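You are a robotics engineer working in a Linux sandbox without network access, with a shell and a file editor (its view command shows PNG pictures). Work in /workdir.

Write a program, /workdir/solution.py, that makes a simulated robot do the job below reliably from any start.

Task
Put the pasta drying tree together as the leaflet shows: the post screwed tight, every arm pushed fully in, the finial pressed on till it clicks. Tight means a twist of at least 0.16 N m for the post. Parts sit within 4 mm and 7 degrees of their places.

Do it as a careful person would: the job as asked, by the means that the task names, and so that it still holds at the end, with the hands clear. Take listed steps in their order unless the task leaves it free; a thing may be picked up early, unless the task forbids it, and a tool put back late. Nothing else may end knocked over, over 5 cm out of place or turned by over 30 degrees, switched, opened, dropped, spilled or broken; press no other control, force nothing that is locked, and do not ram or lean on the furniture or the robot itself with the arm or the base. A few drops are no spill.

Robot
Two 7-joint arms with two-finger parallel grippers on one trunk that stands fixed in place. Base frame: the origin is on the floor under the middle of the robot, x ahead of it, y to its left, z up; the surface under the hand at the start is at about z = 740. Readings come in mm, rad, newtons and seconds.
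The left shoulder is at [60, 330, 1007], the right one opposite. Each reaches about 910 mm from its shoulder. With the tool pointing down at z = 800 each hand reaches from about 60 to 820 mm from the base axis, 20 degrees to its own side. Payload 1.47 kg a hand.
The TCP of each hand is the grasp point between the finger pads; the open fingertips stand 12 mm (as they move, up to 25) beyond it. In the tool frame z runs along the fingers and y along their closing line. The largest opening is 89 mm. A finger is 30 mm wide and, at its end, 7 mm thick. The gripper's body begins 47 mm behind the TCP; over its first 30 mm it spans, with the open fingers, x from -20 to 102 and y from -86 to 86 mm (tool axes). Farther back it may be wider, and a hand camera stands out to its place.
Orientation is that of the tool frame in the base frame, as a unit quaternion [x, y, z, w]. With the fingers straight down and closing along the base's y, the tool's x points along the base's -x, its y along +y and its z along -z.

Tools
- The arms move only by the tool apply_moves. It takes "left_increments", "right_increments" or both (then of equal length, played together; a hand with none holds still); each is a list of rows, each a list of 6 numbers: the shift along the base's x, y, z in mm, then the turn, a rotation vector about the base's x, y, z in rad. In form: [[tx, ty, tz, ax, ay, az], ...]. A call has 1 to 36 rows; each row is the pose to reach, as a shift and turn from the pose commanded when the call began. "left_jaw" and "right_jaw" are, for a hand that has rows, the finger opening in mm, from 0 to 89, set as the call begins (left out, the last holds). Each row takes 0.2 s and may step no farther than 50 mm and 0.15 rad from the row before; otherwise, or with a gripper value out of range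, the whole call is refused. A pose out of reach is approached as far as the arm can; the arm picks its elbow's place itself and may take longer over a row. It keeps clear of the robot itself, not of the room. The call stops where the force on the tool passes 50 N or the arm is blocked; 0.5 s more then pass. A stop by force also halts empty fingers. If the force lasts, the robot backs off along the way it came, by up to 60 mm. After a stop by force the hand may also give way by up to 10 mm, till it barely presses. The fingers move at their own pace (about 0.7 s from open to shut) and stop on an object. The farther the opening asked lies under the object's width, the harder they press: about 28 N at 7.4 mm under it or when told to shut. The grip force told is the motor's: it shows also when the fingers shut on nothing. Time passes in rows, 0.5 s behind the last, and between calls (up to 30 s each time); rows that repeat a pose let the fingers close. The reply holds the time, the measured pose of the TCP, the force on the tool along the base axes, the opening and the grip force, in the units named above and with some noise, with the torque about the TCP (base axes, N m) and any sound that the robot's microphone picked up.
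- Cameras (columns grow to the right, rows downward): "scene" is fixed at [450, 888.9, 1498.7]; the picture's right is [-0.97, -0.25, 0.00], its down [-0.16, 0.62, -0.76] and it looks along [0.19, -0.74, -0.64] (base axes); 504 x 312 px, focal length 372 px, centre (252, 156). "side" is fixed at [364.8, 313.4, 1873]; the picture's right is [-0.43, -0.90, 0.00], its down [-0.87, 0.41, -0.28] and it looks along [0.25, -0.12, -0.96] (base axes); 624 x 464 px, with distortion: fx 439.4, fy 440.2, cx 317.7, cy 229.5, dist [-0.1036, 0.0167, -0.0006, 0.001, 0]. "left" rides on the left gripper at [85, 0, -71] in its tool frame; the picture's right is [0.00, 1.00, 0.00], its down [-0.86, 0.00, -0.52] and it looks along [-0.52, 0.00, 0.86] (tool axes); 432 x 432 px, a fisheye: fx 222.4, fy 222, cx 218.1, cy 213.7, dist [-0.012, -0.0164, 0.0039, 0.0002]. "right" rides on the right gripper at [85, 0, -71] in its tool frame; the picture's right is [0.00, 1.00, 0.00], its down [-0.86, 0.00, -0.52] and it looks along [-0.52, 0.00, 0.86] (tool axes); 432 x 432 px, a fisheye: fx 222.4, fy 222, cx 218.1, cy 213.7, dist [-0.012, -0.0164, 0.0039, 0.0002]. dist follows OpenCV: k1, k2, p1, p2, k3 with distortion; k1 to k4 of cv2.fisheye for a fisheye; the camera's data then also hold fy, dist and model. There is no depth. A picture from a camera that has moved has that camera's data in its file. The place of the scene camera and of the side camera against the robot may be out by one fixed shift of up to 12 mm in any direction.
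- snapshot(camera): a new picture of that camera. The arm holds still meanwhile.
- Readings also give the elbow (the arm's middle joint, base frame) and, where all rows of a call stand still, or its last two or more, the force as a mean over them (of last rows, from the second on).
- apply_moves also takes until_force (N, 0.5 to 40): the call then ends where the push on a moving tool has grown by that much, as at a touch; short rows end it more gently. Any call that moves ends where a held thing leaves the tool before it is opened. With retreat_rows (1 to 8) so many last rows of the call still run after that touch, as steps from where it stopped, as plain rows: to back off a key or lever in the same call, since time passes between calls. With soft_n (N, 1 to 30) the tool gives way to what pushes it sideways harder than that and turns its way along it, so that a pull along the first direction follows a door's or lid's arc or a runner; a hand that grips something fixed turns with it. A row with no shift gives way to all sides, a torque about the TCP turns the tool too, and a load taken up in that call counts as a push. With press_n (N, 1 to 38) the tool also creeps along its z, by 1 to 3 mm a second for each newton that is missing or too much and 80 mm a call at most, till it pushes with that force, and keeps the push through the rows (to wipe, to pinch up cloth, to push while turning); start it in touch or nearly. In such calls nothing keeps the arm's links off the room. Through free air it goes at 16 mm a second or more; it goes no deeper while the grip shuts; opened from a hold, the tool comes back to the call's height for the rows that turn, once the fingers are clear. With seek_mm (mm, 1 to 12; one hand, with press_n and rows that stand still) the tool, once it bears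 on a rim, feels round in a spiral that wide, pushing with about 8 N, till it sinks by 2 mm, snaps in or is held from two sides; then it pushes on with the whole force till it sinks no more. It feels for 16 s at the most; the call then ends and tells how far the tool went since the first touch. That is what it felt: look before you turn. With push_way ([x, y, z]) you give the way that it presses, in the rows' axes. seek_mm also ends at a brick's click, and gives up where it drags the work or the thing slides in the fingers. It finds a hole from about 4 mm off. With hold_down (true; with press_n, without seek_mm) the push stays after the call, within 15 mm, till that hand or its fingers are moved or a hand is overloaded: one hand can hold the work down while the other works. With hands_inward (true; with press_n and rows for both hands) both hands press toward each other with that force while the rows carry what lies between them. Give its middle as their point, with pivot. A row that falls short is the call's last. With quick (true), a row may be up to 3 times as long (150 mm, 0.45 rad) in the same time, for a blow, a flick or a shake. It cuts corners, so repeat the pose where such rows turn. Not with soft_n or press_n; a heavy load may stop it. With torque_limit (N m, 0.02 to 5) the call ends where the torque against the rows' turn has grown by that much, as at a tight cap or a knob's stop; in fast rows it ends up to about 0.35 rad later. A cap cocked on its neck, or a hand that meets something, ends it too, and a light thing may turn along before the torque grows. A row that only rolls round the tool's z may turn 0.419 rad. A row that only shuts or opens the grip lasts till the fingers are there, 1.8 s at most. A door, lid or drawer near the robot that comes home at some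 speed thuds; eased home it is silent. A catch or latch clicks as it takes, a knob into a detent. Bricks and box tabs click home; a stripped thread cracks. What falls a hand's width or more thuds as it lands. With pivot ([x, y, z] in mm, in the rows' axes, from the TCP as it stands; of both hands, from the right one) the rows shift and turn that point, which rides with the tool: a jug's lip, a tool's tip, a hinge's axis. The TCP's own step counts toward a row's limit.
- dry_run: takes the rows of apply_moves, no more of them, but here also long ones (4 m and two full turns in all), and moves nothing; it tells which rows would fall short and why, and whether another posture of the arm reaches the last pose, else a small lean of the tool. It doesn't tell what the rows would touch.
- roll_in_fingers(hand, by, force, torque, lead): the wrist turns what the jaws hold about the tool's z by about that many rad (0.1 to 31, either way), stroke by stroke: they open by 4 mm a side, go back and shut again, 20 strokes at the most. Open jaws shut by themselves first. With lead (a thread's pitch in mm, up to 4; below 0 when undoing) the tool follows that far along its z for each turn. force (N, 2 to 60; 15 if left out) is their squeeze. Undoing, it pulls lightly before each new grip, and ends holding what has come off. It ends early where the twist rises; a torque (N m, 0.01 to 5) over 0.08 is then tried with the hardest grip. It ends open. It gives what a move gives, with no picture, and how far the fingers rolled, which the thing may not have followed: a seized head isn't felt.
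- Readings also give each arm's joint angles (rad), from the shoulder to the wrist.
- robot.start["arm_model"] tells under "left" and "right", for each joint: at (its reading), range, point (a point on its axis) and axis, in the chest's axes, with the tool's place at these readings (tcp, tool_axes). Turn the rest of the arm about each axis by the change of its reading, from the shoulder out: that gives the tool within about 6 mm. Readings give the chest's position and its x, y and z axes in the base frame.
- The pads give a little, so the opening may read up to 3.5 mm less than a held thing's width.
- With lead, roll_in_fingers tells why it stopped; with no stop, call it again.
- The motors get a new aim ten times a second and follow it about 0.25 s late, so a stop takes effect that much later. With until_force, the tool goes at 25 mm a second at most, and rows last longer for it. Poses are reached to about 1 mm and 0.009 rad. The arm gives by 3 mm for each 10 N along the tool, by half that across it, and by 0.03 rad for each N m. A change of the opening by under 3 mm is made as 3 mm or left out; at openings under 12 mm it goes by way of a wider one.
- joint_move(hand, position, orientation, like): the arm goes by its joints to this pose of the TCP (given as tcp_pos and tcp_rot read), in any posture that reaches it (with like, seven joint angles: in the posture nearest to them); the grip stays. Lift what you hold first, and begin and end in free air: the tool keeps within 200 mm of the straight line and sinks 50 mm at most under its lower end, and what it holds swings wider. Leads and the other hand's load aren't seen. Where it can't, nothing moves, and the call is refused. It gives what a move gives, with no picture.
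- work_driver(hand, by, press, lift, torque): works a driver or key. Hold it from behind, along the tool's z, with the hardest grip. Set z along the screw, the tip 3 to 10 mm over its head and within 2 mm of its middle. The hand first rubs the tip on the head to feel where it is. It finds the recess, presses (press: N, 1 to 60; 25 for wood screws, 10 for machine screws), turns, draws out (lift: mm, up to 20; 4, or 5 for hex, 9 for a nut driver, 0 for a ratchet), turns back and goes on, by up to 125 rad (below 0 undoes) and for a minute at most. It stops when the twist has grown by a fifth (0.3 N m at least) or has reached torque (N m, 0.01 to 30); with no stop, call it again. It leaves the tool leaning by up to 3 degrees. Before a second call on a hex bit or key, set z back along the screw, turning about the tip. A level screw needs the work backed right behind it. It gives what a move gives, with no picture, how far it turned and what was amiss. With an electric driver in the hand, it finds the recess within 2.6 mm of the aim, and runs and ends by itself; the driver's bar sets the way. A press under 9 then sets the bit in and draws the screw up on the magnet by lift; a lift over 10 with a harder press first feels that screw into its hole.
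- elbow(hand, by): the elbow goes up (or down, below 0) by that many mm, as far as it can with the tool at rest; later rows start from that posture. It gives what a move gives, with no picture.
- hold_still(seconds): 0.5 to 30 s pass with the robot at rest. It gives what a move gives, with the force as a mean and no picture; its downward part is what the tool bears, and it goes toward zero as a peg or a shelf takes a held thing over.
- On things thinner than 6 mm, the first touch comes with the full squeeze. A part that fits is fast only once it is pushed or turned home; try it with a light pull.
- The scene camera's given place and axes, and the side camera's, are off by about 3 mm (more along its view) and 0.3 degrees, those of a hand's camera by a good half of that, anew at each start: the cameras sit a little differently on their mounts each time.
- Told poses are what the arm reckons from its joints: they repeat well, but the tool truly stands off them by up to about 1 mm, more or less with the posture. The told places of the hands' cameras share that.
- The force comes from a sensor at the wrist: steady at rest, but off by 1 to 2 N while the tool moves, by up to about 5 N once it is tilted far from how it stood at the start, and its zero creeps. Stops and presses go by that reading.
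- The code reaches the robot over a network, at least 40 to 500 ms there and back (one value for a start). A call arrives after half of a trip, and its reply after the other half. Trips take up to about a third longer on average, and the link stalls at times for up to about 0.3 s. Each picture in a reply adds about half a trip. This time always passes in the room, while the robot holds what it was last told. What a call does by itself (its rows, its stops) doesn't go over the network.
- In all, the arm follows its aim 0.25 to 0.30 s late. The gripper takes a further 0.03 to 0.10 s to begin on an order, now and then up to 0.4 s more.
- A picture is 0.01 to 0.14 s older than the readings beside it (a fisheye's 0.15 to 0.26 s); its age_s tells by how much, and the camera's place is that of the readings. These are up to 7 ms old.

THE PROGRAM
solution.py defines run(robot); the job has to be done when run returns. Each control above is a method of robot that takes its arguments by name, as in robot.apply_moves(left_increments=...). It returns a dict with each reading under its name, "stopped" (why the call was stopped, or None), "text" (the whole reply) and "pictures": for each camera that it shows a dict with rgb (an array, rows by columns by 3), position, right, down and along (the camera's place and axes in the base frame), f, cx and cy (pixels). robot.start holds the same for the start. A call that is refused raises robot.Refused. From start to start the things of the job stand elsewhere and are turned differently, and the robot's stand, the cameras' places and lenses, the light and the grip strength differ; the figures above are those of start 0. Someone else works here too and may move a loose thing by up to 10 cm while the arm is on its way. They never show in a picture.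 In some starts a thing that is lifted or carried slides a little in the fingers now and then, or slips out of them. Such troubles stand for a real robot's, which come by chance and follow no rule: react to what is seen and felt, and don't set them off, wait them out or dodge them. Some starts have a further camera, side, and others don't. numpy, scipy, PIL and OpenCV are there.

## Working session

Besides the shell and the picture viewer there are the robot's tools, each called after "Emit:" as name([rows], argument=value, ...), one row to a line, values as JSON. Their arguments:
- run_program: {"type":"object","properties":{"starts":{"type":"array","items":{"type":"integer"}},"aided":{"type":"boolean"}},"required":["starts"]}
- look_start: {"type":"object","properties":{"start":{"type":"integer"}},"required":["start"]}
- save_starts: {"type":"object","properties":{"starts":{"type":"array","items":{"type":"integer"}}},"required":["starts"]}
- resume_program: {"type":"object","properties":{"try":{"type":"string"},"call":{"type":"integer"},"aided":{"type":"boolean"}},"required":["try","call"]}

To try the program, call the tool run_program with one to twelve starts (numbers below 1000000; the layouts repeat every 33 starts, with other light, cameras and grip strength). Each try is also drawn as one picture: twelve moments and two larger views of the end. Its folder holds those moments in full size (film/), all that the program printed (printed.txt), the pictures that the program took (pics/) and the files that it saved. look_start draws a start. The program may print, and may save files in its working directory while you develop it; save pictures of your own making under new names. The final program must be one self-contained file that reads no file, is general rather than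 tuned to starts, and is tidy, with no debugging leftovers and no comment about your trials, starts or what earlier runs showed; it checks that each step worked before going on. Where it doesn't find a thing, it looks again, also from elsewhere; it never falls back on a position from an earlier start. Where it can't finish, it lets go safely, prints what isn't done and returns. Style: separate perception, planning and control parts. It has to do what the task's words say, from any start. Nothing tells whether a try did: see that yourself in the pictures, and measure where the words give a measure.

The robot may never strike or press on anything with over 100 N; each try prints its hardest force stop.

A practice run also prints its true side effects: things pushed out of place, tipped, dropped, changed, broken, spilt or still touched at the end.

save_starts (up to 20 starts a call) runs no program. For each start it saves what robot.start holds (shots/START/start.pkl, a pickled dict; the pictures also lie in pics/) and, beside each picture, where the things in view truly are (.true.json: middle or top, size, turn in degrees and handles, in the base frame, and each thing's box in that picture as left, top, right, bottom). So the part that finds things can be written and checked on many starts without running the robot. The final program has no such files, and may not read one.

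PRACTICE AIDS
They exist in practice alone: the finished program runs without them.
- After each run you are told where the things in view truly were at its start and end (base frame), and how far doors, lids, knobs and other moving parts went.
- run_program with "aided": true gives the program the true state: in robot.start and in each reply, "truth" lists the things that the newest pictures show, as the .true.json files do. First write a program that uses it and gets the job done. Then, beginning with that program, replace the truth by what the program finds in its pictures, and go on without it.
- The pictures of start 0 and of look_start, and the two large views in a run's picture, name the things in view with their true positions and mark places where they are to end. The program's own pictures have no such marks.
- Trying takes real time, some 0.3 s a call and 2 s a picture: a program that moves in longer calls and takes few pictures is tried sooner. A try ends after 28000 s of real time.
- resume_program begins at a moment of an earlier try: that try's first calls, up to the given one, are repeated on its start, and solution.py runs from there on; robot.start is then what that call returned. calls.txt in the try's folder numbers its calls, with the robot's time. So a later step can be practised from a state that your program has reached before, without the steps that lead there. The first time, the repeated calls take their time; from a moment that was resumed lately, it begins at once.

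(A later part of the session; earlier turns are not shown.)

Emit:
run_program(starts=[15,32,2], aided=true)

```text
start 15: the program ran to its end; ended at 27 s after 15 calls; force stops 0; side effects: none; picture: runs/018_start15/film.png
truly, at the start (base frame, mm): round tree base middle [654.0, -35.0, 759.0], turned -128.0 degrees; drilled head middle [846.0, -134.0, 826.0], turned -64.0 degrees; dowel arm middle [619.0, 356.0, 760.0], turned -103.0 degrees; dowel arm middle [631.0, -276.0, 760.0], turned -104.0 degrees; dowel arm middle [662.0, 346.0, 760.0], turned -103.0 degrees; dowel arm middle [673.0, -286.0, 760.0], turned -104.0 degrees; dowel arm middle [705.0, 335.0, 760.0], turned -103.0 degrees; dowel arm middle [716.0, -297.0, 760.0], turned -104.0 degrees; dowel arm middle [748.0, 325.0, 760.0], turned -103.0 degrees; dowel arm middle [759.0, -307.0, 760.0], turned -104.0 degrees; post middle [676.0, 185.0, 761.0], turned -8.0 degrees; ball finial middle [519.0, -209.0, 758.0], turned -114.0 degrees; dowel rest middle [683.0, 341.0, 750.0], turned -103.0 degrees; dowel rest middle [695.0, -292.0, 750.0], turned -104.0 degrees
truly, at the end (base frame, mm): round tree base middle [537.0, -52.0, 759.0], turned -131.0 degrees; drilled head middle [846.0, -134.0, 826.0], turned -64.0 degrees; dowel arm middle [619.0, 356.0, 760.0], turned -103.0 degrees; dowel arm middle [631.0, -276.0, 760.0], turned -104.0 degrees; dowel arm middle [662.0, 346.0, 760.0], turned -103.0 degrees; dowel arm middle [673.0, -286.0, 760.0], turned -104.0 degrees; dowel arm middle [705.0, 335.0, 760.0], turned -103.0 degrees; dowel arm middle [716.0, -297.0, 760.0], turned -104.0 degrees; dowel arm middle [748.0, 325.0, 760.0], turned -103.0 degrees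; dowel arm middle [759.0, -307.0, 760.0], turned -104.0 degrees; post middle [676.0, 185.0, 761.0], turned -8.0 degrees; ball finial middle [519.0, -209.0, 758.0], turned -114.0 degrees; dowel rest middle [695.0, -292.0, 750.0], turned -104.0 degrees
plan [ 0.45 -0.87  0.08  2.41 -0.21  1.13  0.56]
left jm [ 363.71  200.   1145.36] err [ 0.09 -0.5  -0.06] [0.424, -0.871, 0.098, 2.407, -0.197, 1.133, 0.548] None 4.5
   real jm 15.5
plan [ 0.56 -0.87  0.02  2.41 -0.3   1.15  0.64]
right jm [ 363.71 -200.   1145.36] err [-0.41 -0.1   0.14] [0.574, -0.867, 0.009, 2.403, -0.304, 1.157, 0.641] None 8.9
   real jm 32.0
   real hold 36.4
   real snap 38.1
   real snap 40.1
   real scene 41.6
plan [ 0.5   0.74 -0.06  1.12  0.04  1.28 -0.08]
right jm [654. -35. 916.] err [ 0.4 -0.6 -0.4] [0.487, 0.75, -0.045, 1.108, 0.03, 1.288, -0.079] None 13.6
right go [654. -35. 794.] err [-0.7  0.2  0.5] 0.0057 F [0.1, -0.2, 0.0] T [0.04, 0.02, 0.0] w 29.9 0.1 stop None t 15.5
right go [654. -35. 794.] err [-0.6  0.1  0.8] 0.0072 F [0.2, -0.4, 0.1] T [0.03, 0.02, -0.01] w 7.6 27.9 stop None t 18.0
right go [554. -35. 794.] err [-0.6  0.7  0.4] 0.0057 F [0.1, -0.2, 0.2] T [0.02, 0.04, -0.01] w 7.6 27.7 stop None t 21.3
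right go [534. -55. 794.] err [-0.2  0.9  0.3] 0.0057 F [-0.1, -0.1, 0.0] T [0.0, 0.01, 0.0] w 7.6 27.7 stop None t 22.8
   real drag 94.7
right go [534. -55. 794.] err [-0.2  0.8  0.7] 0.0057 F [0.0, 0.0, 0.1] T [0.0, 0.01, 0.0] w 29.9 0.1 stop None t 25.8
right go [534. -55. 916.] err [-0.2  0.5  0.2] 0.0057 F [0.1, -0.2, -0.1] T [0.02, 0.01, -0.01] w 29.9 0.0 stop None t 27.2

start 32: the program ran to its end; ended at 26 s after 15 calls; force stops 0; side effects: none; picture: runs/018_start32/film.png
truly, at the start (base frame, mm): round tree base middle [627.0, -32.0, 759.0], turned 162.0 degrees; drilled head middle [840.0, -143.0, 826.0], turned 146.0 degrees; dowel arm middle [559.0, 336.0, 760.0], turned -77.0 degrees; dowel arm middle [450.0, -300.0, 760.0], turned -102.0 degrees; dowel arm middle [602.0, 345.0, 760.0], turned -77.0 degrees; dowel arm middle [493.0, -310.0, 760.0], turned -102.0 degrees; dowel arm middle [645.0, 355.0, 760.0], turned -77.0 degrees; dowel arm middle [536.0, -319.0, 760.0], turned -102.0 degrees; dowel arm middle [688.0, 365.0, 760.0], turned -77.0 degrees; dowel arm middle [579.0, -328.0, 760.0], turned -102.0 degrees; post middle [690.0, 145.0, 761.0], turned -9.0 degrees; ball finial middle [746.0, -247.0, 758.0], turned -96.0 degrees; dowel rest middle [515.0, -314.0, 750.0], turned -102.0 degrees; dowel rest middle [624.0, 350.0, 750.0], turned -77.0 degrees
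truly, at the end (base frame, mm): round tree base middle [510.0, -50.0, 759.0], turned 165.0 degrees; drilled head middle [840.0, -143.0, 826.0], turned 146.0 degrees; dowel arm middle [559.0, 336.0, 760.0], turned -77.0 degrees; dowel arm middle [450.0, -300.0, 760.0], turned -102.0 degrees; dowel arm middle [602.0, 345.0, 760.0], turned -77.0 degrees; dowel arm middle [493.0, -310.0, 760.0], turned -102.0 degrees; dowel arm middle [645.0, 355.0, 760.0], turned -77.0 degrees; dowel arm middle [536.0, -319.0, 760.0], turned -102.0 degrees; dowel arm middle [688.0, 365.0, 760.0], turned -77.0 degrees; dowel arm middle [579.0, -328.0, 760.0], turned -102.0 degrees; post middle [690.0, 145.0, 761.0], turned -9.0 degrees; ball finial middle [746.0, -247.0, 758.0], turned -96.0 degrees; dowel rest middle [515.0, -314.0, 750.0], turned -102.0 degrees
plan [ 0.45 -0.87  0.08  2.41 -0.21  1.13  0.56]
left jm [ 363.71  200.   1145.36] err [-0.01  0.6   0.04] [0.424, -0.876, 0.094, 2.412, -0.195, 1.129, 0.548] None 4.4
   real jm 15.3
plan [ 0.56 -0.87  0.02  2.41 -0.3   1.15  0.64]
right jm [ 363.71 -200.   1145.36] err [-0.31 -0.5   0.04] [0.588, -0.867, 0.002, 2.403, -0.316, 1.162, 0.654] None 8.8
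   real jm 30.0
   real hold 34.2
   real snap 36.5
   real snap 38.2
   real scene 39.5
plan [ 0.51  0.64 -0.03  1.29  0.02  1.21 -0.05]
right jm [627. -32. 916.] err [ 1.   0.2 -0.7] [0.485, 0.644, 0.0, 1.285, -0.002, 1.215, -0.035] None 12.9
right go [627. -32. 794.] err [-1.4 -0.1  0.7] 0.0094 F [-0.1, 0.1, -0.2] T [-0.01, -0.01, 0.0] w 30.0 0.1 stop None t 14.8
right go [627. -32. 794.] err [-1.3 -0.4  0.9] 0.0104 F [0.6, -0.9, 0.0] T [-0.01, -0.02, -0.02] w 7.6 27.8 stop None t 17.2
right go [527. -32. 794.] err [-0.4 -0.1  0.8] 0.0094 F [-0.3, -0.3, 0.1] T [0.03, -0.03, 0.0] w 7.1 27.5 stop None t 20.4
right go [507. -52. 794.] err [-1.1  0.1  1.3] 0.0094 F [-0.1, 0.1, 0.0] T [-0.03, 0.01, 0.01] w 7.1 27.7 stop None t 21.9
   real drag 92.2
right go [507. -52. 794.] err [-1.   0.   0.9] 0.0094 F [0.0, 0.0, -0.1] T [0.0, 0.0, 0.0] w 30.0 0.0 stop None t 24.5
right go [507. -52. 916.] err [-1.5 -0.6  0.7] 0.0094 F [0.1, 0.2, -0.3] T [-0.03, 0.02, 0.0] w 30.0 0.1 stop None t 25.9

start 2: the program ran to its end; ended at 29 s after 15 calls; force stops 0; side effects: none; picture: runs/018_start2/film.png
truly, at the start (base frame, mm): round tree base middle [617.0, 41.0, 759.0], turned -69.0 degrees; drilled head middle [839.0, -55.0, 826.0], turned -79.0 degrees; dowel arm middle [585.0, 426.0, 760.0], turned -80.0 degrees; dowel arm middle [592.0, -228.0, 760.0], turned -77.0 degrees; dowel arm middle [628.0, 433.0, 760.0], turned -80.0 degrees; dowel arm middle [635.0, -218.0, 760.0], turned -77.0 degrees; dowel arm middle [671.0, 441.0, 760.0], turned -80.0 degrees; dowel arm middle [678.0, -208.0, 760.0], turned -77.0 degrees; dowel arm middle [715.0, 448.0, 760.0], turned -80.0 degrees; dowel arm middle [721.0, -199.0, 760.0], turned -77.0 degrees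; post middle [895.0, 97.0, 761.0], turned 145.0 degrees; ball finial middle [555.0, 261.0, 758.0], turned -145.0 degrees; dowel rest middle [656.0, -213.0, 750.0], turned -77.0 degrees
truly, at the end (base frame, mm): round tree base middle [630.0, 133.0, 759.0], turned -78.0 degrees; drilled head middle [839.0, -55.0, 826.0], turned -79.0 degrees; dowel arm middle [585.0, 426.0, 760.0], turned -80.0 degrees; dowel arm middle [592.0, -228.0, 760.0], turned -77.0 degrees; dowel arm middle [628.0, 433.0, 760.0], turned -80.0 degrees; dowel arm middle [635.0, -218.0, 760.0], turned -77.0 degrees; dowel arm middle [671.0, 441.0, 760.0], turned -80.0 degrees; dowel arm middle [678.0, -208.0, 760.0], turned -77.0 degrees; dowel arm middle [715.0, 448.0, 760.0], turned -80.0 degrees; dowel arm middle [721.0, -199.0, 760.0], turned -77.0 degrees; post middle [895.0, 97.0, 761.0], turned 145.0 degrees; ball finial middle [555.0, 261.0, 758.0], turned -145.0 degrees; dowel rest middle [656.0, -213.0, 750.0], turned -77.0 degrees
plan [ 0.45 -0.87  0.08  2.41 -0.21  1.13  0.56]
left jm [ 363.71  200.   1145.36] err [ 0.19  0.1  -0.36] [0.424, -0.873, 0.098, 2.409, -0.195, 1.131, 0.548] None 4.6
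   real jm 15.9
plan [ 0.56 -0.87  0.02  2.41 -0.3   1.15  0.64]
right jm [ 363.71 -200.   1145.36] err [-0.41  0.    0.34] [0.588, -0.864, 0.003, 2.4, -0.318, 1.166, 0.651] None 9.1
   real jm 30.9
   real hold 35.6
   real snap 37.7
   real snap 40.1
   real scene 42.2
plan [ 0.59  0.77 -0.01  1.07  0.01  1.3   0.06]
right jm [617.  41. 916.] err [-0.2  0.1 -0.7] [0.597, 0.775, -0.017, 1.066, 0.016, 1.302, 0.056] None 14.4
right go [617.  41. 794.] err [-1.   2.2  1.4] 0.0028 F [0.1, -0.3, -0.2] T [0.04, 0.01, 0.01] w 29.9 0.1 stop None t 17.3
right go [617.  41. 794.] err [-0.2  0.1  1.1] 0.002 F [-0.1, 0.0, 0.0] T [0.0, -0.02, 0.01] w 0.0 22.1 stop None t 20.9
right go [517.  41. 794.] err [-0.1 -0.1  0.5] 0.002 F [0.1, -0.1, -0.2] T [0.01, 0.02, 0.0] w 0.0 22.0 stop None t 23.5
right go [497.  21. 794.] err [0.2 0.  0.2] 0.002 F [-0.1, -0.1, -0.3] T [0.02, 0.0, 0.0] w 0.0 21.7 stop None t 25.1
   real drag 95.3
right go [497.  21. 794.] err [0.3 0.  0.2] 0.002 F [0.1, 0.1, -0.2] T [0.0, 0.02, 0.0] w 29.9 0.0 stop None t 27.5
right go [497.  21. 916.] err [ 0.  -0.5  0.7] 0.002 F [0.5, -0.1, -0.4] T [0.02, 0.09, 0.0] w 29.9 0.1 stop None t 29.1
```

```bash
cd /workdir; cat runs/017*/printed.txt | cut -c1-150; cat runs/018*/printed.txt | cut -c1-150; ls -ld --time-style=full-iso runs/01[89]*/* runs/020*/* | awk '{print $7,$9}'
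```

```text
0 [0.01, 0.02, 0.26] -0.565 None None
1 [0.03, 0.03, 0.3] -0.553 None None
2 [-0.01, 0.06, 0.29] -0.543 None None
3 [0.01, 0.06, 0.27] -0.531 None None
4 [0.04, 0.03, 0.3] -0.52 None None
5 [0.04, 0.06, 0.47] -0.513 None None
6 [-0.01, 0.06, 0.57] -0.504 None None
7 [0.0, 0.03, 0.55] -0.492 None None
8 [-0.03, 0.05, 0.56] -0.482 None None
9 [0.03, 0.03, 0.54] -0.468 None None
10 [0.02, 0.03, 0.54] -0.459 None None
11 [0.05, 0.03, 0.5] -0.443 None None
   T round tree base [476.0, 79.0, 759.0] -105.0 0 [740.0, 778.0]
   T post [476.0, 79.0, 833.0] 115.0 0 [766.0, 900.0]
0 [-0.02, 0.1, 0.5] -0.407 None None
1 [0.04, 0.13, 0.39] -0.365 None None
2 [0.06, 0.09, 0.29] -0.326 None None
3 [0.04, 0.08, 0.43] -0.295 None None
4 [0.01, 0.12, 0.57] -0.262 None None
5 [0.1, 0.15, 0.66] -0.222 None None
6 [-0.02, 0.09, 0.76] -0.187 None None
7 [0.02, 0.09, 0.6] -0.145 None None
   T round tree base [476.0, 78.0, 759.0] -105.0 0 [740.0, 778.0]
   T post [476.0, 78.0, 833.0] 115.0 0 [766.0, 900.0]
plan [ 0.45 -0.87  0.08  2.41 -0.21  1.13  0.56]
left jm [ 363.71  200.   1145.36] err [ 0.09 -0.5  -0.06] [0.424, -0.871, 0.098, 2.407, -0.197, 1.133, 0.548] None 4.5
   real jm 15.5
plan [ 0.56 -0.87  0.02  2.41 -0.3   1.15  0.64]
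right jm [ 363.71 -200.   1145.36] err [-0.41 -0.1   0.14] [0.574, -0.867, 0.009, 2.403, -0.304, 1.157, 0.641] None 8.9
   real jm 32.0
   real hold 36.4
   real snap 38.1
   real snap 40.1
   real scene 41.6
plan [ 0.5   0.74 -0.06  1.12  0.04  1.28 -0.08]
right jm [654. -35. 916.] err [ 0.4 -0.6 -0.4] [0.487, 0.75, -0.045, 1.108, 0.03, 1.288, -0.079] None 13.6
right go [654. -35. 794.] err [-0.7  0.2  0.5] 0.0057 F [0.1, -0.2, 0.0] T [0.04, 0.02, 0.0] w 29.9 0.1 stop None t 15.5
right go [654. -35. 794.] err [-0.6  0.1  0.8] 0.0072 F [0.2, -0.4, 0.1] T [0.03, 0.02, -0.01] w 7.6 27.9 stop None t 18.0
right go [554. -35. 794.] err [-0.6  0.7  0.4] 0.0057 F [0.1, -0.2, 0.2] T [0.02, 0.04, -0.01] w 7.6 27.7 stop None t 21.3
right go [534. -55. 794.] err [-0.2  0.9  0.3] 0.0057 F [-0.1, -0.1, 0.0] T [0.0, 0.01, 0.0] w 7.6 27.7 stop None t 22.8
   real drag 94.7
right go [534. -55. 794.] err [-0.2  0.8  0.7] 0.0057 F [0.0, 0.0, 0.1] T [0.0, 0.01, 0.0] w 29.9 0.1 stop None t 25.8
right go [534. -55. 916.] err [-0.2  0.5  0.2] 0.0057 F [0.1, -0.2, -0.1] T [0.02, 0.01, -0.01] w 29.9 0.0 stop None t 27.2
plan [ 0.45 -0.87  0.08  2.41 -0.21  1.13  0.56]
left jm [ 363.71  200.   1145.36] err [ 0.19  0.1  -0.36] [0.424, -0.873, 0.098, 2.409, -0.195, 1.131, 0.548] None 4.6
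   real jm 15.9
plan [ 0.56 -0.87  0.02  2.41 -0.3   1.15  0.64]
right jm [ 363.71 -200.   1145.36] err [-0.41  0.    0.34] [0.588, -0.864, 0.003, 2.4, -0.318, 1.166, 0.651] None 9.1
   real jm 30.9
   real hold 35.6
   real snap 37.7
   real snap 40.1
   real scene 42.2
plan [ 0.59  0.77 -0.01  1.07  0.01  1.3   0.06]
right jm [617.  41. 916.] err [-0.2  0.1 -0.7] [0.597, 0.775, -0.017, 1.066, 0.016, 1.302, 0.056] None 14.4
right go [617.  41. 794.] err [-1.   2.2  1.4] 0.0028 F [0.1, -0.3, -0.2] T [0.04, 0.01, 0.01] w 29.9 0.1 stop None t 17.3
right go [617.  41. 794.] err [-0.2  0.1  1.1] 0.002 F [-0.1, 0.0, 0.0] T [0.0, -0.02, 0.01] w 0.0 22.1 stop None t 20.9
right go [517.  41. 794.] err [-0.1 -0.1  0.5] 0.002 F [0.1, -0.1, -0.2] T [0.01, 0.02, 0.0] w 0.0 22.0 stop None t 23.5
right go [497.  21. 794.] err [0.2 0.  0.2] 0.002 F [-0.1, -0.1, -0.3] T [0.02, 0.0, 0.0] w 0.0 21.7 stop None t 25.1
   real drag 95.3
right go [497.  21. 794.] err [0.3 0.  0.2] 0.002 F [0.1, 0.1, -0.2] T [0.0, 0.02, 0.0] w 29.9 0.0 stop None t 27.5
right go [497.  21. 916.] err [ 0.  -0.5  0.7] 0.002 F [0.5, -0.1, -0.4] T [0.02, 0.09, 0.0] w 29.9 0.1 stop None t 29.1
plan [ 0.45 -0.87  0.08  2.41 -0.21  1.13  0.56]
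left jm [ 363.71  200.   1145.36] err [-0.01  0.6   0.04] [0.424, -0.876, 0.094, 2.412, -0.195, 1.129, 0.548] None 4.4
   real jm 15.3
plan [ 0.56 -0.87  0.02  2.41 -0.3   1.15  0.64]
right jm [ 363.71 -200.   1145.36] err [-0.31 -0.5   0.04] [0.588, -0.867, 0.002, 2.403, -0.316, 1.162, 0.654] None 8.8
   real jm 30.0
   real hold 34.2
   real snap 36.5
   real snap 38.2
   real scene 39.5
plan [ 0.51  0.64 -0.03  1.29  0.02  1.21 -0.05]
right jm [627. -32. 916.] err [ 1.   0.2 -0.7] [0.485, 0.644, 0.0, 1.285, -0.002, 1.215, -0.035] None 12.9
right go [627. -32. 794.] err [-1.4 -0.1  0.7] 0.0094 F [-0.1, 0.1, -0.2] T [-0.01, -0.01, 0.0] w 30.0 0.1 stop None t 14.8
right go [627. -32. 794.] err [-1.3 -0.4  0.9] 0.0104 F [0.6, -0.9, 0.0] T [-0.01, -0.02, -0.02] w 7.6 27.8 stop None t 17.2
right go [527. -32. 794.] err [-0.4 -0.1  0.8] 0.0094 F [-0.3, -0.3, 0.1] T [0.03, -0.03, 0.0] w 7.1 27.5 stop None t 20.4
right go [507. -52. 794.] err [-1.1  0.1  1.3] 0.0094 F [-0.1, 0.1, 0.0] T [-0.03, 0.01, 0.01] w 7.1 27.7 stop None t 21.9
   real drag 92.2
right go [507. -52. 794.] err [-1.   0.   0.9] 0.0094 F [0.0, 0.0, -0.1] T [0.0, 0.0, 0.0] w 30.0 0.0 stop None t 24.5
right go [507. -52. 916.] err [-1.5 -0.6  0.7] 0.0094 F [0.1, 0.2, -0.3] T [-0.03, 0.02, 0.0] w 30.0 0.1 stop None t 25.9
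00:00:00.000000000 runs/018_start15/calls.txt
10:34:37.319343005 runs/018_start15/film
00:00:00.000000000 runs/018_start15/film.png
10:34:05.933641334 runs/018_start15/pics
10:34:20.867342404 runs/018_start15/printed.txt
10:32:28.524267110 runs/018_start15/solution.py
00:00:00.000000000 runs/018_start2/calls.txt
10:34:41.679343165 runs/018_start2/film
00:00:00.000000000 runs/018_start2/film.png
10:34:11.367884030 runs/018_start2/pics
10:34:24.007342519 runs/018_start2/printed.txt
10:32:33.099338465 runs/018_start2/solution.py
00:00:00.000000000 runs/018_start32/calls.txt
10:34:39.263343076 runs/018_start32/film
00:00:00.000000000 runs/018_start32/film.png
10:34:08.739767337 runs/018_start32/pics
10:34:22.707342471 runs/018_start32/printed.txt
10:32:34.106090097 runs/018_start32/solution.pyls: cannot access 'runs/020*/*': No such file or directory
```

```bash
cd /workdir; ls; ls exp runs; cat mk.sh; cat exp/lib0.py exp/kin.py exp/lib1.py exp/cam.py
```

```text
exp
mk.sh
mont.py
pics
runs
shots
solution.py
start0
summ.py
t1.py
t2.py
t3.py
v
exp:
cam.py
e1.py
e10.py
e11.py
e12.py
e13.py
e14.py
e2.py
e3.py
e4.py
e5.py
e6.py
e7.py
e8.py
e9.py
kin.py
lib0.py
lib1.py

runs:
003_start0
004_start9
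005_start9
006_start9
007_start9
008_start9
009_start9
010_start9
011_start9
012_start9
013_start9
014_start9
015_start9
016_start9
017_start9
018_start15
018_start2
018_start32
#!/bin/bash
cd /workdir; cat "$@" > solution.py
import numpy as np, pickle, os, time
from scipy.spatial.transform import Rotation as Rot
np.set_printoptions(precision=2, suppress=True, linewidth=200)
def unit(v):
    v=np.asarray(v,float); return v/np.linalg.norm(v)
def frame(z,x):
    z=unit(z); x=np.asarray(x,float); x=unit(x-z*(x@z)); return np.column_stack([x,np.cross(z,x),z])
def rv(v): return Rot.from_rotvec(v).as_matrix()
def tilted(heading,tilt):
    """tool z leans from straight down towards heading; camera behind/below"""
    h=np.array([np.cos(heading),np.sin(heading),0]); z=h*np.sin(tilt)-np.array([0,0,1])*np.cos(tilt)
    return frame(z,-h*np.cos(tilt)-np.array([0,0,1])*np.sin(tilt))
def tilted_up(heading,tilt):
    return tilted(heading,tilt)@rv([0,0,np.pi])
class Bot:
    def __init__(s,robot):
        s.r=robot; s.last=robot.start; s.cmd={h:s.pose(h) for h in('left','right')}
    def pose(s,h):
        return np.array(s.last[h+'_tcp_pos'],float),Rot.from_quat(s.last[h+'_tcp_rot']).as_matrix()
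    def call(s,name,verbose=False,**k):
        r=getattr(s.r,name)(**k)
        if 'left_tcp_pos' in r or 'right_tcp_pos' in r: s.last={**s.last,**r}
        if verbose: print('>>',name,{a:b for a,b in k.items() if 'incr' not in a},'\n',r['text'],'\npics',list(r.get('pictures',{})))
        return r
    def rows(s,h,p,R,step=40,turn=0.13,hold=0):
        p0,R0=s.cmd[h]; d=np.asarray(p,float)-p0; w=Rot.from_matrix(R@R0.T).as_rotvec()
        n=int(max(1,np.ceil(np.linalg.norm(d)/step),np.ceil(np.linalg.norm(w)/turn)))
        rows=[list(map(float,np.r_[d,w]*(i+1)/n)) for i in range(n)]
        return rows+[rows[-1]]*hold
    def go(s,h,p=None,R=None,jaw=None,step=40,turn=0.13,hold=0,verbose=False,**k):
        if p is None: p=s.cmd[h][0]
        if R is None: R=s.cmd[h][1]
        rows=s.rows(h,p,R,step,turn,hold)
        assert len(rows)<=36,len(rows)
        kw={h+'_increments':rows}
        if jaw is not None: kw[h+'_jaw']=jaw
        r=s.call('apply_moves',verbose,**kw,**k)
        pm,Rm=s.pose(h); e=np.linalg.norm(pm-p); a=np.linalg.norm(Rot.from_matrix(Rm@R.T).as_rotvec())
        print(h,'go',np.asarray(p),'err',pm-p,round(a,4),'F',r[h+'_contact_force'],'T',r[h+'_ft_torque'],'w',r[h+'_gripper_width'],r[h+'_finger_force'],'stop',r['stopped'],'t',r['clock'])
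        s.cmd[h]=(np.asarray(p,float),R) if (r['stopped'] is None and e<5 and a<0.05 and not k) else (pm,Rm)
        return r
    def jm(s,h,p,R,like=None,verbose=False):
        k={} if like is None else {'like':list(map(float,like))}
        r=s.call('joint_move',verbose,hand=h,position=list(map(float,p)),orientation=list(map(float,Rot.from_matrix(R).as_quat())),**k)
        s.cmd[h]=s.pose(h); print(h,'jm',np.asarray(p),'err',s.cmd[h][0]-p,r[h+'_joint angles'],r['stopped'],r['clock'])
        return r
    def snap(s,cam,verbose=False):
        return s.call('snapshot',verbose,camera=cam)['pictures'][cam]
CAM_P=np.array([85,0,-71.]); CAM_A=unit([-0.518,0,0.8555])
def look(target,dist,R):
    return np.asarray(target,float)-R@(CAM_P+CAM_A*dist)
import numpy as np
from scipy.spatial.transform import Rotation as Rot
class Kin:
    def __init__(s,start,h):
        m=start['arm_model'][h]; c=np.array(start['chest position']); A=np.array(start['chest axes']).T
        s.at=np.array(m['at']); s.rng=np.array(m['range']); s.pt=np.array(m['point'])@A.T+c
        s.ax=np.array(m['axis'])@A.T; s.ax/=np.linalg.norm(s.ax,axis=1)[:,None]
        s.tcp=A@np.array(m['tcp'])+c; s.R0=A@np.array(m['tool_axes']).T
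    def fk(s,q):
        R=np.eye(3); t=np.zeros(3); P=[];X=[]
        Rs=Rot.from_rotvec(s.ax*(np.asarray(q)-s.at)[:,None]).as_matrix()
        for i in range(7):
            P.append(R@s.pt[i]+t); X.append(R@s.ax[i])
            t=R@(s.pt[i]-Rs[i]@s.pt[i])+t; R=R@Rs[i]
        return R@s.tcp+t,R@s.R0,np.array(P),np.array(X)
    def ik(s,p,R,q0,it=100):
        q=np.array(q0,float)
        for k in range(it):
            pc,Rc,P,X=s.fk(q); e=np.r_[(p-pc)/300,Rot.from_matrix(R@Rc.T).as_rotvec()]
            if np.linalg.norm(e)<1e-3: return q,True
            J=np.vstack([np.cross(X,pc-P).T/300,X.T])
            dq=J.T@np.linalg.solve(J@J.T+1e-3*np.eye(6),e); dq*=min(1,0.3/np.abs(dq).max())
            q=np.clip(q+dq,s.rng[:,0],s.rng[:,1])
        return q,False
def best_ik(k,p,R,qnow,n=30,seed=0):
    rng=np.random.default_rng(seed); best=None
    for i in range(n):
        q0=np.array(qnow) if i==0 else np.array([rng.uniform(-1,1),rng.uniform(-.3,1),rng.uniform(-1,1),rng.uniform(.7,2.2),rng.uniform(-1.5,1.5),rng.uniform(-.5,2),rng.uniform(-2.8,2.8)])
        q,ok=k.ik(np.asarray(p,float),R,q0,40)
        if not ok: continue
        m=np.minimum(q-k.rng[:,0],k.rng[:,1]-q).min(); P=k.fk(q)[2]
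        c=-min(m,0.5)*4+0.1*np.abs(q-qnow).sum()-P[3][2]/300+0.3*abs(q[4])+0.2*abs(q[2])
        if best is None or c<best[0]: best=(c,q)
    return None if best is None else best[1]
def jgo(b,h,p,R):
    k=b.kin[h]; q=best_ik(k,p,R,np.array(b.last[h+'_joint angles'])); print('plan',q)
    return b.jm(h,p,R,like=q)
def truth(b,r=None):
    r=r or b.r.snapshot(camera='side')
    for t in r.get('truth',[]):
        if t['name'] not in('dowel rest','leaflet') and (t['name']!='dowel arm' or t['centre'][2]!=760): print('   T',t['name'],t['centre'],t['yaw'],t['tilt'],t['foot_top_z'])
def mkbot(robot):
    b=Bot(robot); m=pickle.load(open('/workdir/shots/0/start.pkl','rb')); b.kin={h:Kin(m,h) for h in('left','right')}; return b
def short(r):
    print('\n'.join(l for l in r['text'].split('\n') if not any(w in l for w in('chest','elbow','_tcp_rot'))))
def short(r,h=None):
    o={'left':'right','right':'left',None:'@@'}[h]
    print(' | '.join(l for l in r['text'].split('\n') if not any(w in l for w in('chest','elbow','_tcp_rot','joint')) and not l.startswith(o+'_')))
def still(b,h,n=2,**k):
    r=b.call('apply_moves',**{h+'_increments':[[0]*6]*n},**k); b.cmd[h]=b.pose(h); short(r,h); print('  keys',[k for k in r if not k.startswith(('left','right','chest'))]); return r
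def tr(b,*names):
    r=b.r.snapshot(camera='side')
    for t in r.get('truth',[]):
        if any(n in t['name'] for n in names) and (t['name']!='dowel arm' or t['centre'][2]!=760): print('   T',t['name'],t['centre'],t['yaw'],t['tilt'],t['foot_top_z'])
def spin(b,h,a,step=0.4,hold=0,**k):
    n=int(np.ceil(abs(a)/step)); rows=[[0,0,0,0,0,a*(i+1)/n] for i in range(n)]
    r=b.call('apply_moves',**{h+'_increments':rows+[rows[-1]]*hold},**k); b.cmd[h]=b.pose(h); short(r,h); print(r[h+'_joint angles']); return r
def dry(b,h,*poses):
    p0,R0=b.cmd[h]; rows=[list(map(float,np.r_[np.asarray(p)-p0,Rot.from_matrix(R@R0.T).as_rotvec()])) for p,R in poses]
    t=time.time(); r=b.r.dry_run(**{h+'_increments':rows}); print('DRY',np.asarray(poses[-1][0]),r['text'],round(time.time()-t,1)); return r
def hv(deg): a=np.radians(deg); return np.array([np.cos(a),np.sin(a),0])
import numpy as np, json, cv2
from PIL import Image
class View:
    def __init__(s,p):
        s.rgb=p['rgb']; s.pos=np.array(p['position'],float)
        A=np.array([p['right'],p['down'],p['along']],float); u,_,vt=np.linalg.svd(A); s.A=u@vt
        s.f=np.array([p['f'],p.get('fy',p['f'])]); s.c=np.array([p['cx'],p['cy']]); s.model=p.get('model'); s.k=np.array(p.get('dist',[0]*5),float)
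    def project(s,P):
        q=(np.asarray(P,float)-s.pos)@s.A.T; k=s.k
        if s.model=='fisheye':
            r=np.hypot(q[...,0],q[...,1])+1e-9; t=np.arctan2(r,q[...,2]); t2=t*t
            d=t*(1+t2*(k[0]+t2*(k[1]+t2*(k[2]+t2*k[3])))); xy=q[...,:2]*(d/r)[...,None]
        else:
            x=q[...,0]/q[...,2]; y=q[...,1]/q[...,2]; r2=x*x+y*y; g=1+r2*(k[0]+r2*(k[1]+r2*k[4]))
            xy=np.stack([x*g+2*k[2]*x*y+k[3]*(r2+2*x*x),y*g+k[2]*(r2+2*y*y)+2*k[3]*x*y],-1)
        return xy*s.f+s.c
    def ray(s,uv):
        xy=(np.asarray(uv,float)-s.c)/s.f; k=s.k
        if s.model=='fisheye':
            d=np.linalg.norm(xy,axis=-1)+1e-9; t=d.copy()
            for _ in range(10):
                t2=t*t; t=d/(1+t2*(k[0]+t2*(k[1]+t2*(k[2]+t2*k[3]))))
            q=np.concatenate([xy*(np.sin(t)/d)[...,None],np.cos(t)[...,None]],-1)
        else:
            u=xy.copy()
            for _ in range(10):
                r2=(u*u).sum(-1,keepdims=True); u=xy/(1+r2*(k[0]+r2*(k[1]+r2*k[4])))
            q=np.concatenate([u,np.ones_like(u[...,:1])],-1); q/=np.linalg.norm(q,axis=-1,keepdims=True)
        return q@s.A
    def sample(s,P,img=None,interp=cv2.INTER_CUBIC):
        uv=s.project(P).astype(np.float32)
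        return cv2.remap(s.rgb if img is None else img,uv[...,0],uv[...,1],interp)
def load(f):
    f=f.replace('.png',''); p=json.load(open(f+'.json')); p['rgb']=np.array(Image.open(f+'.png').convert('RGB')); return View(p)
```

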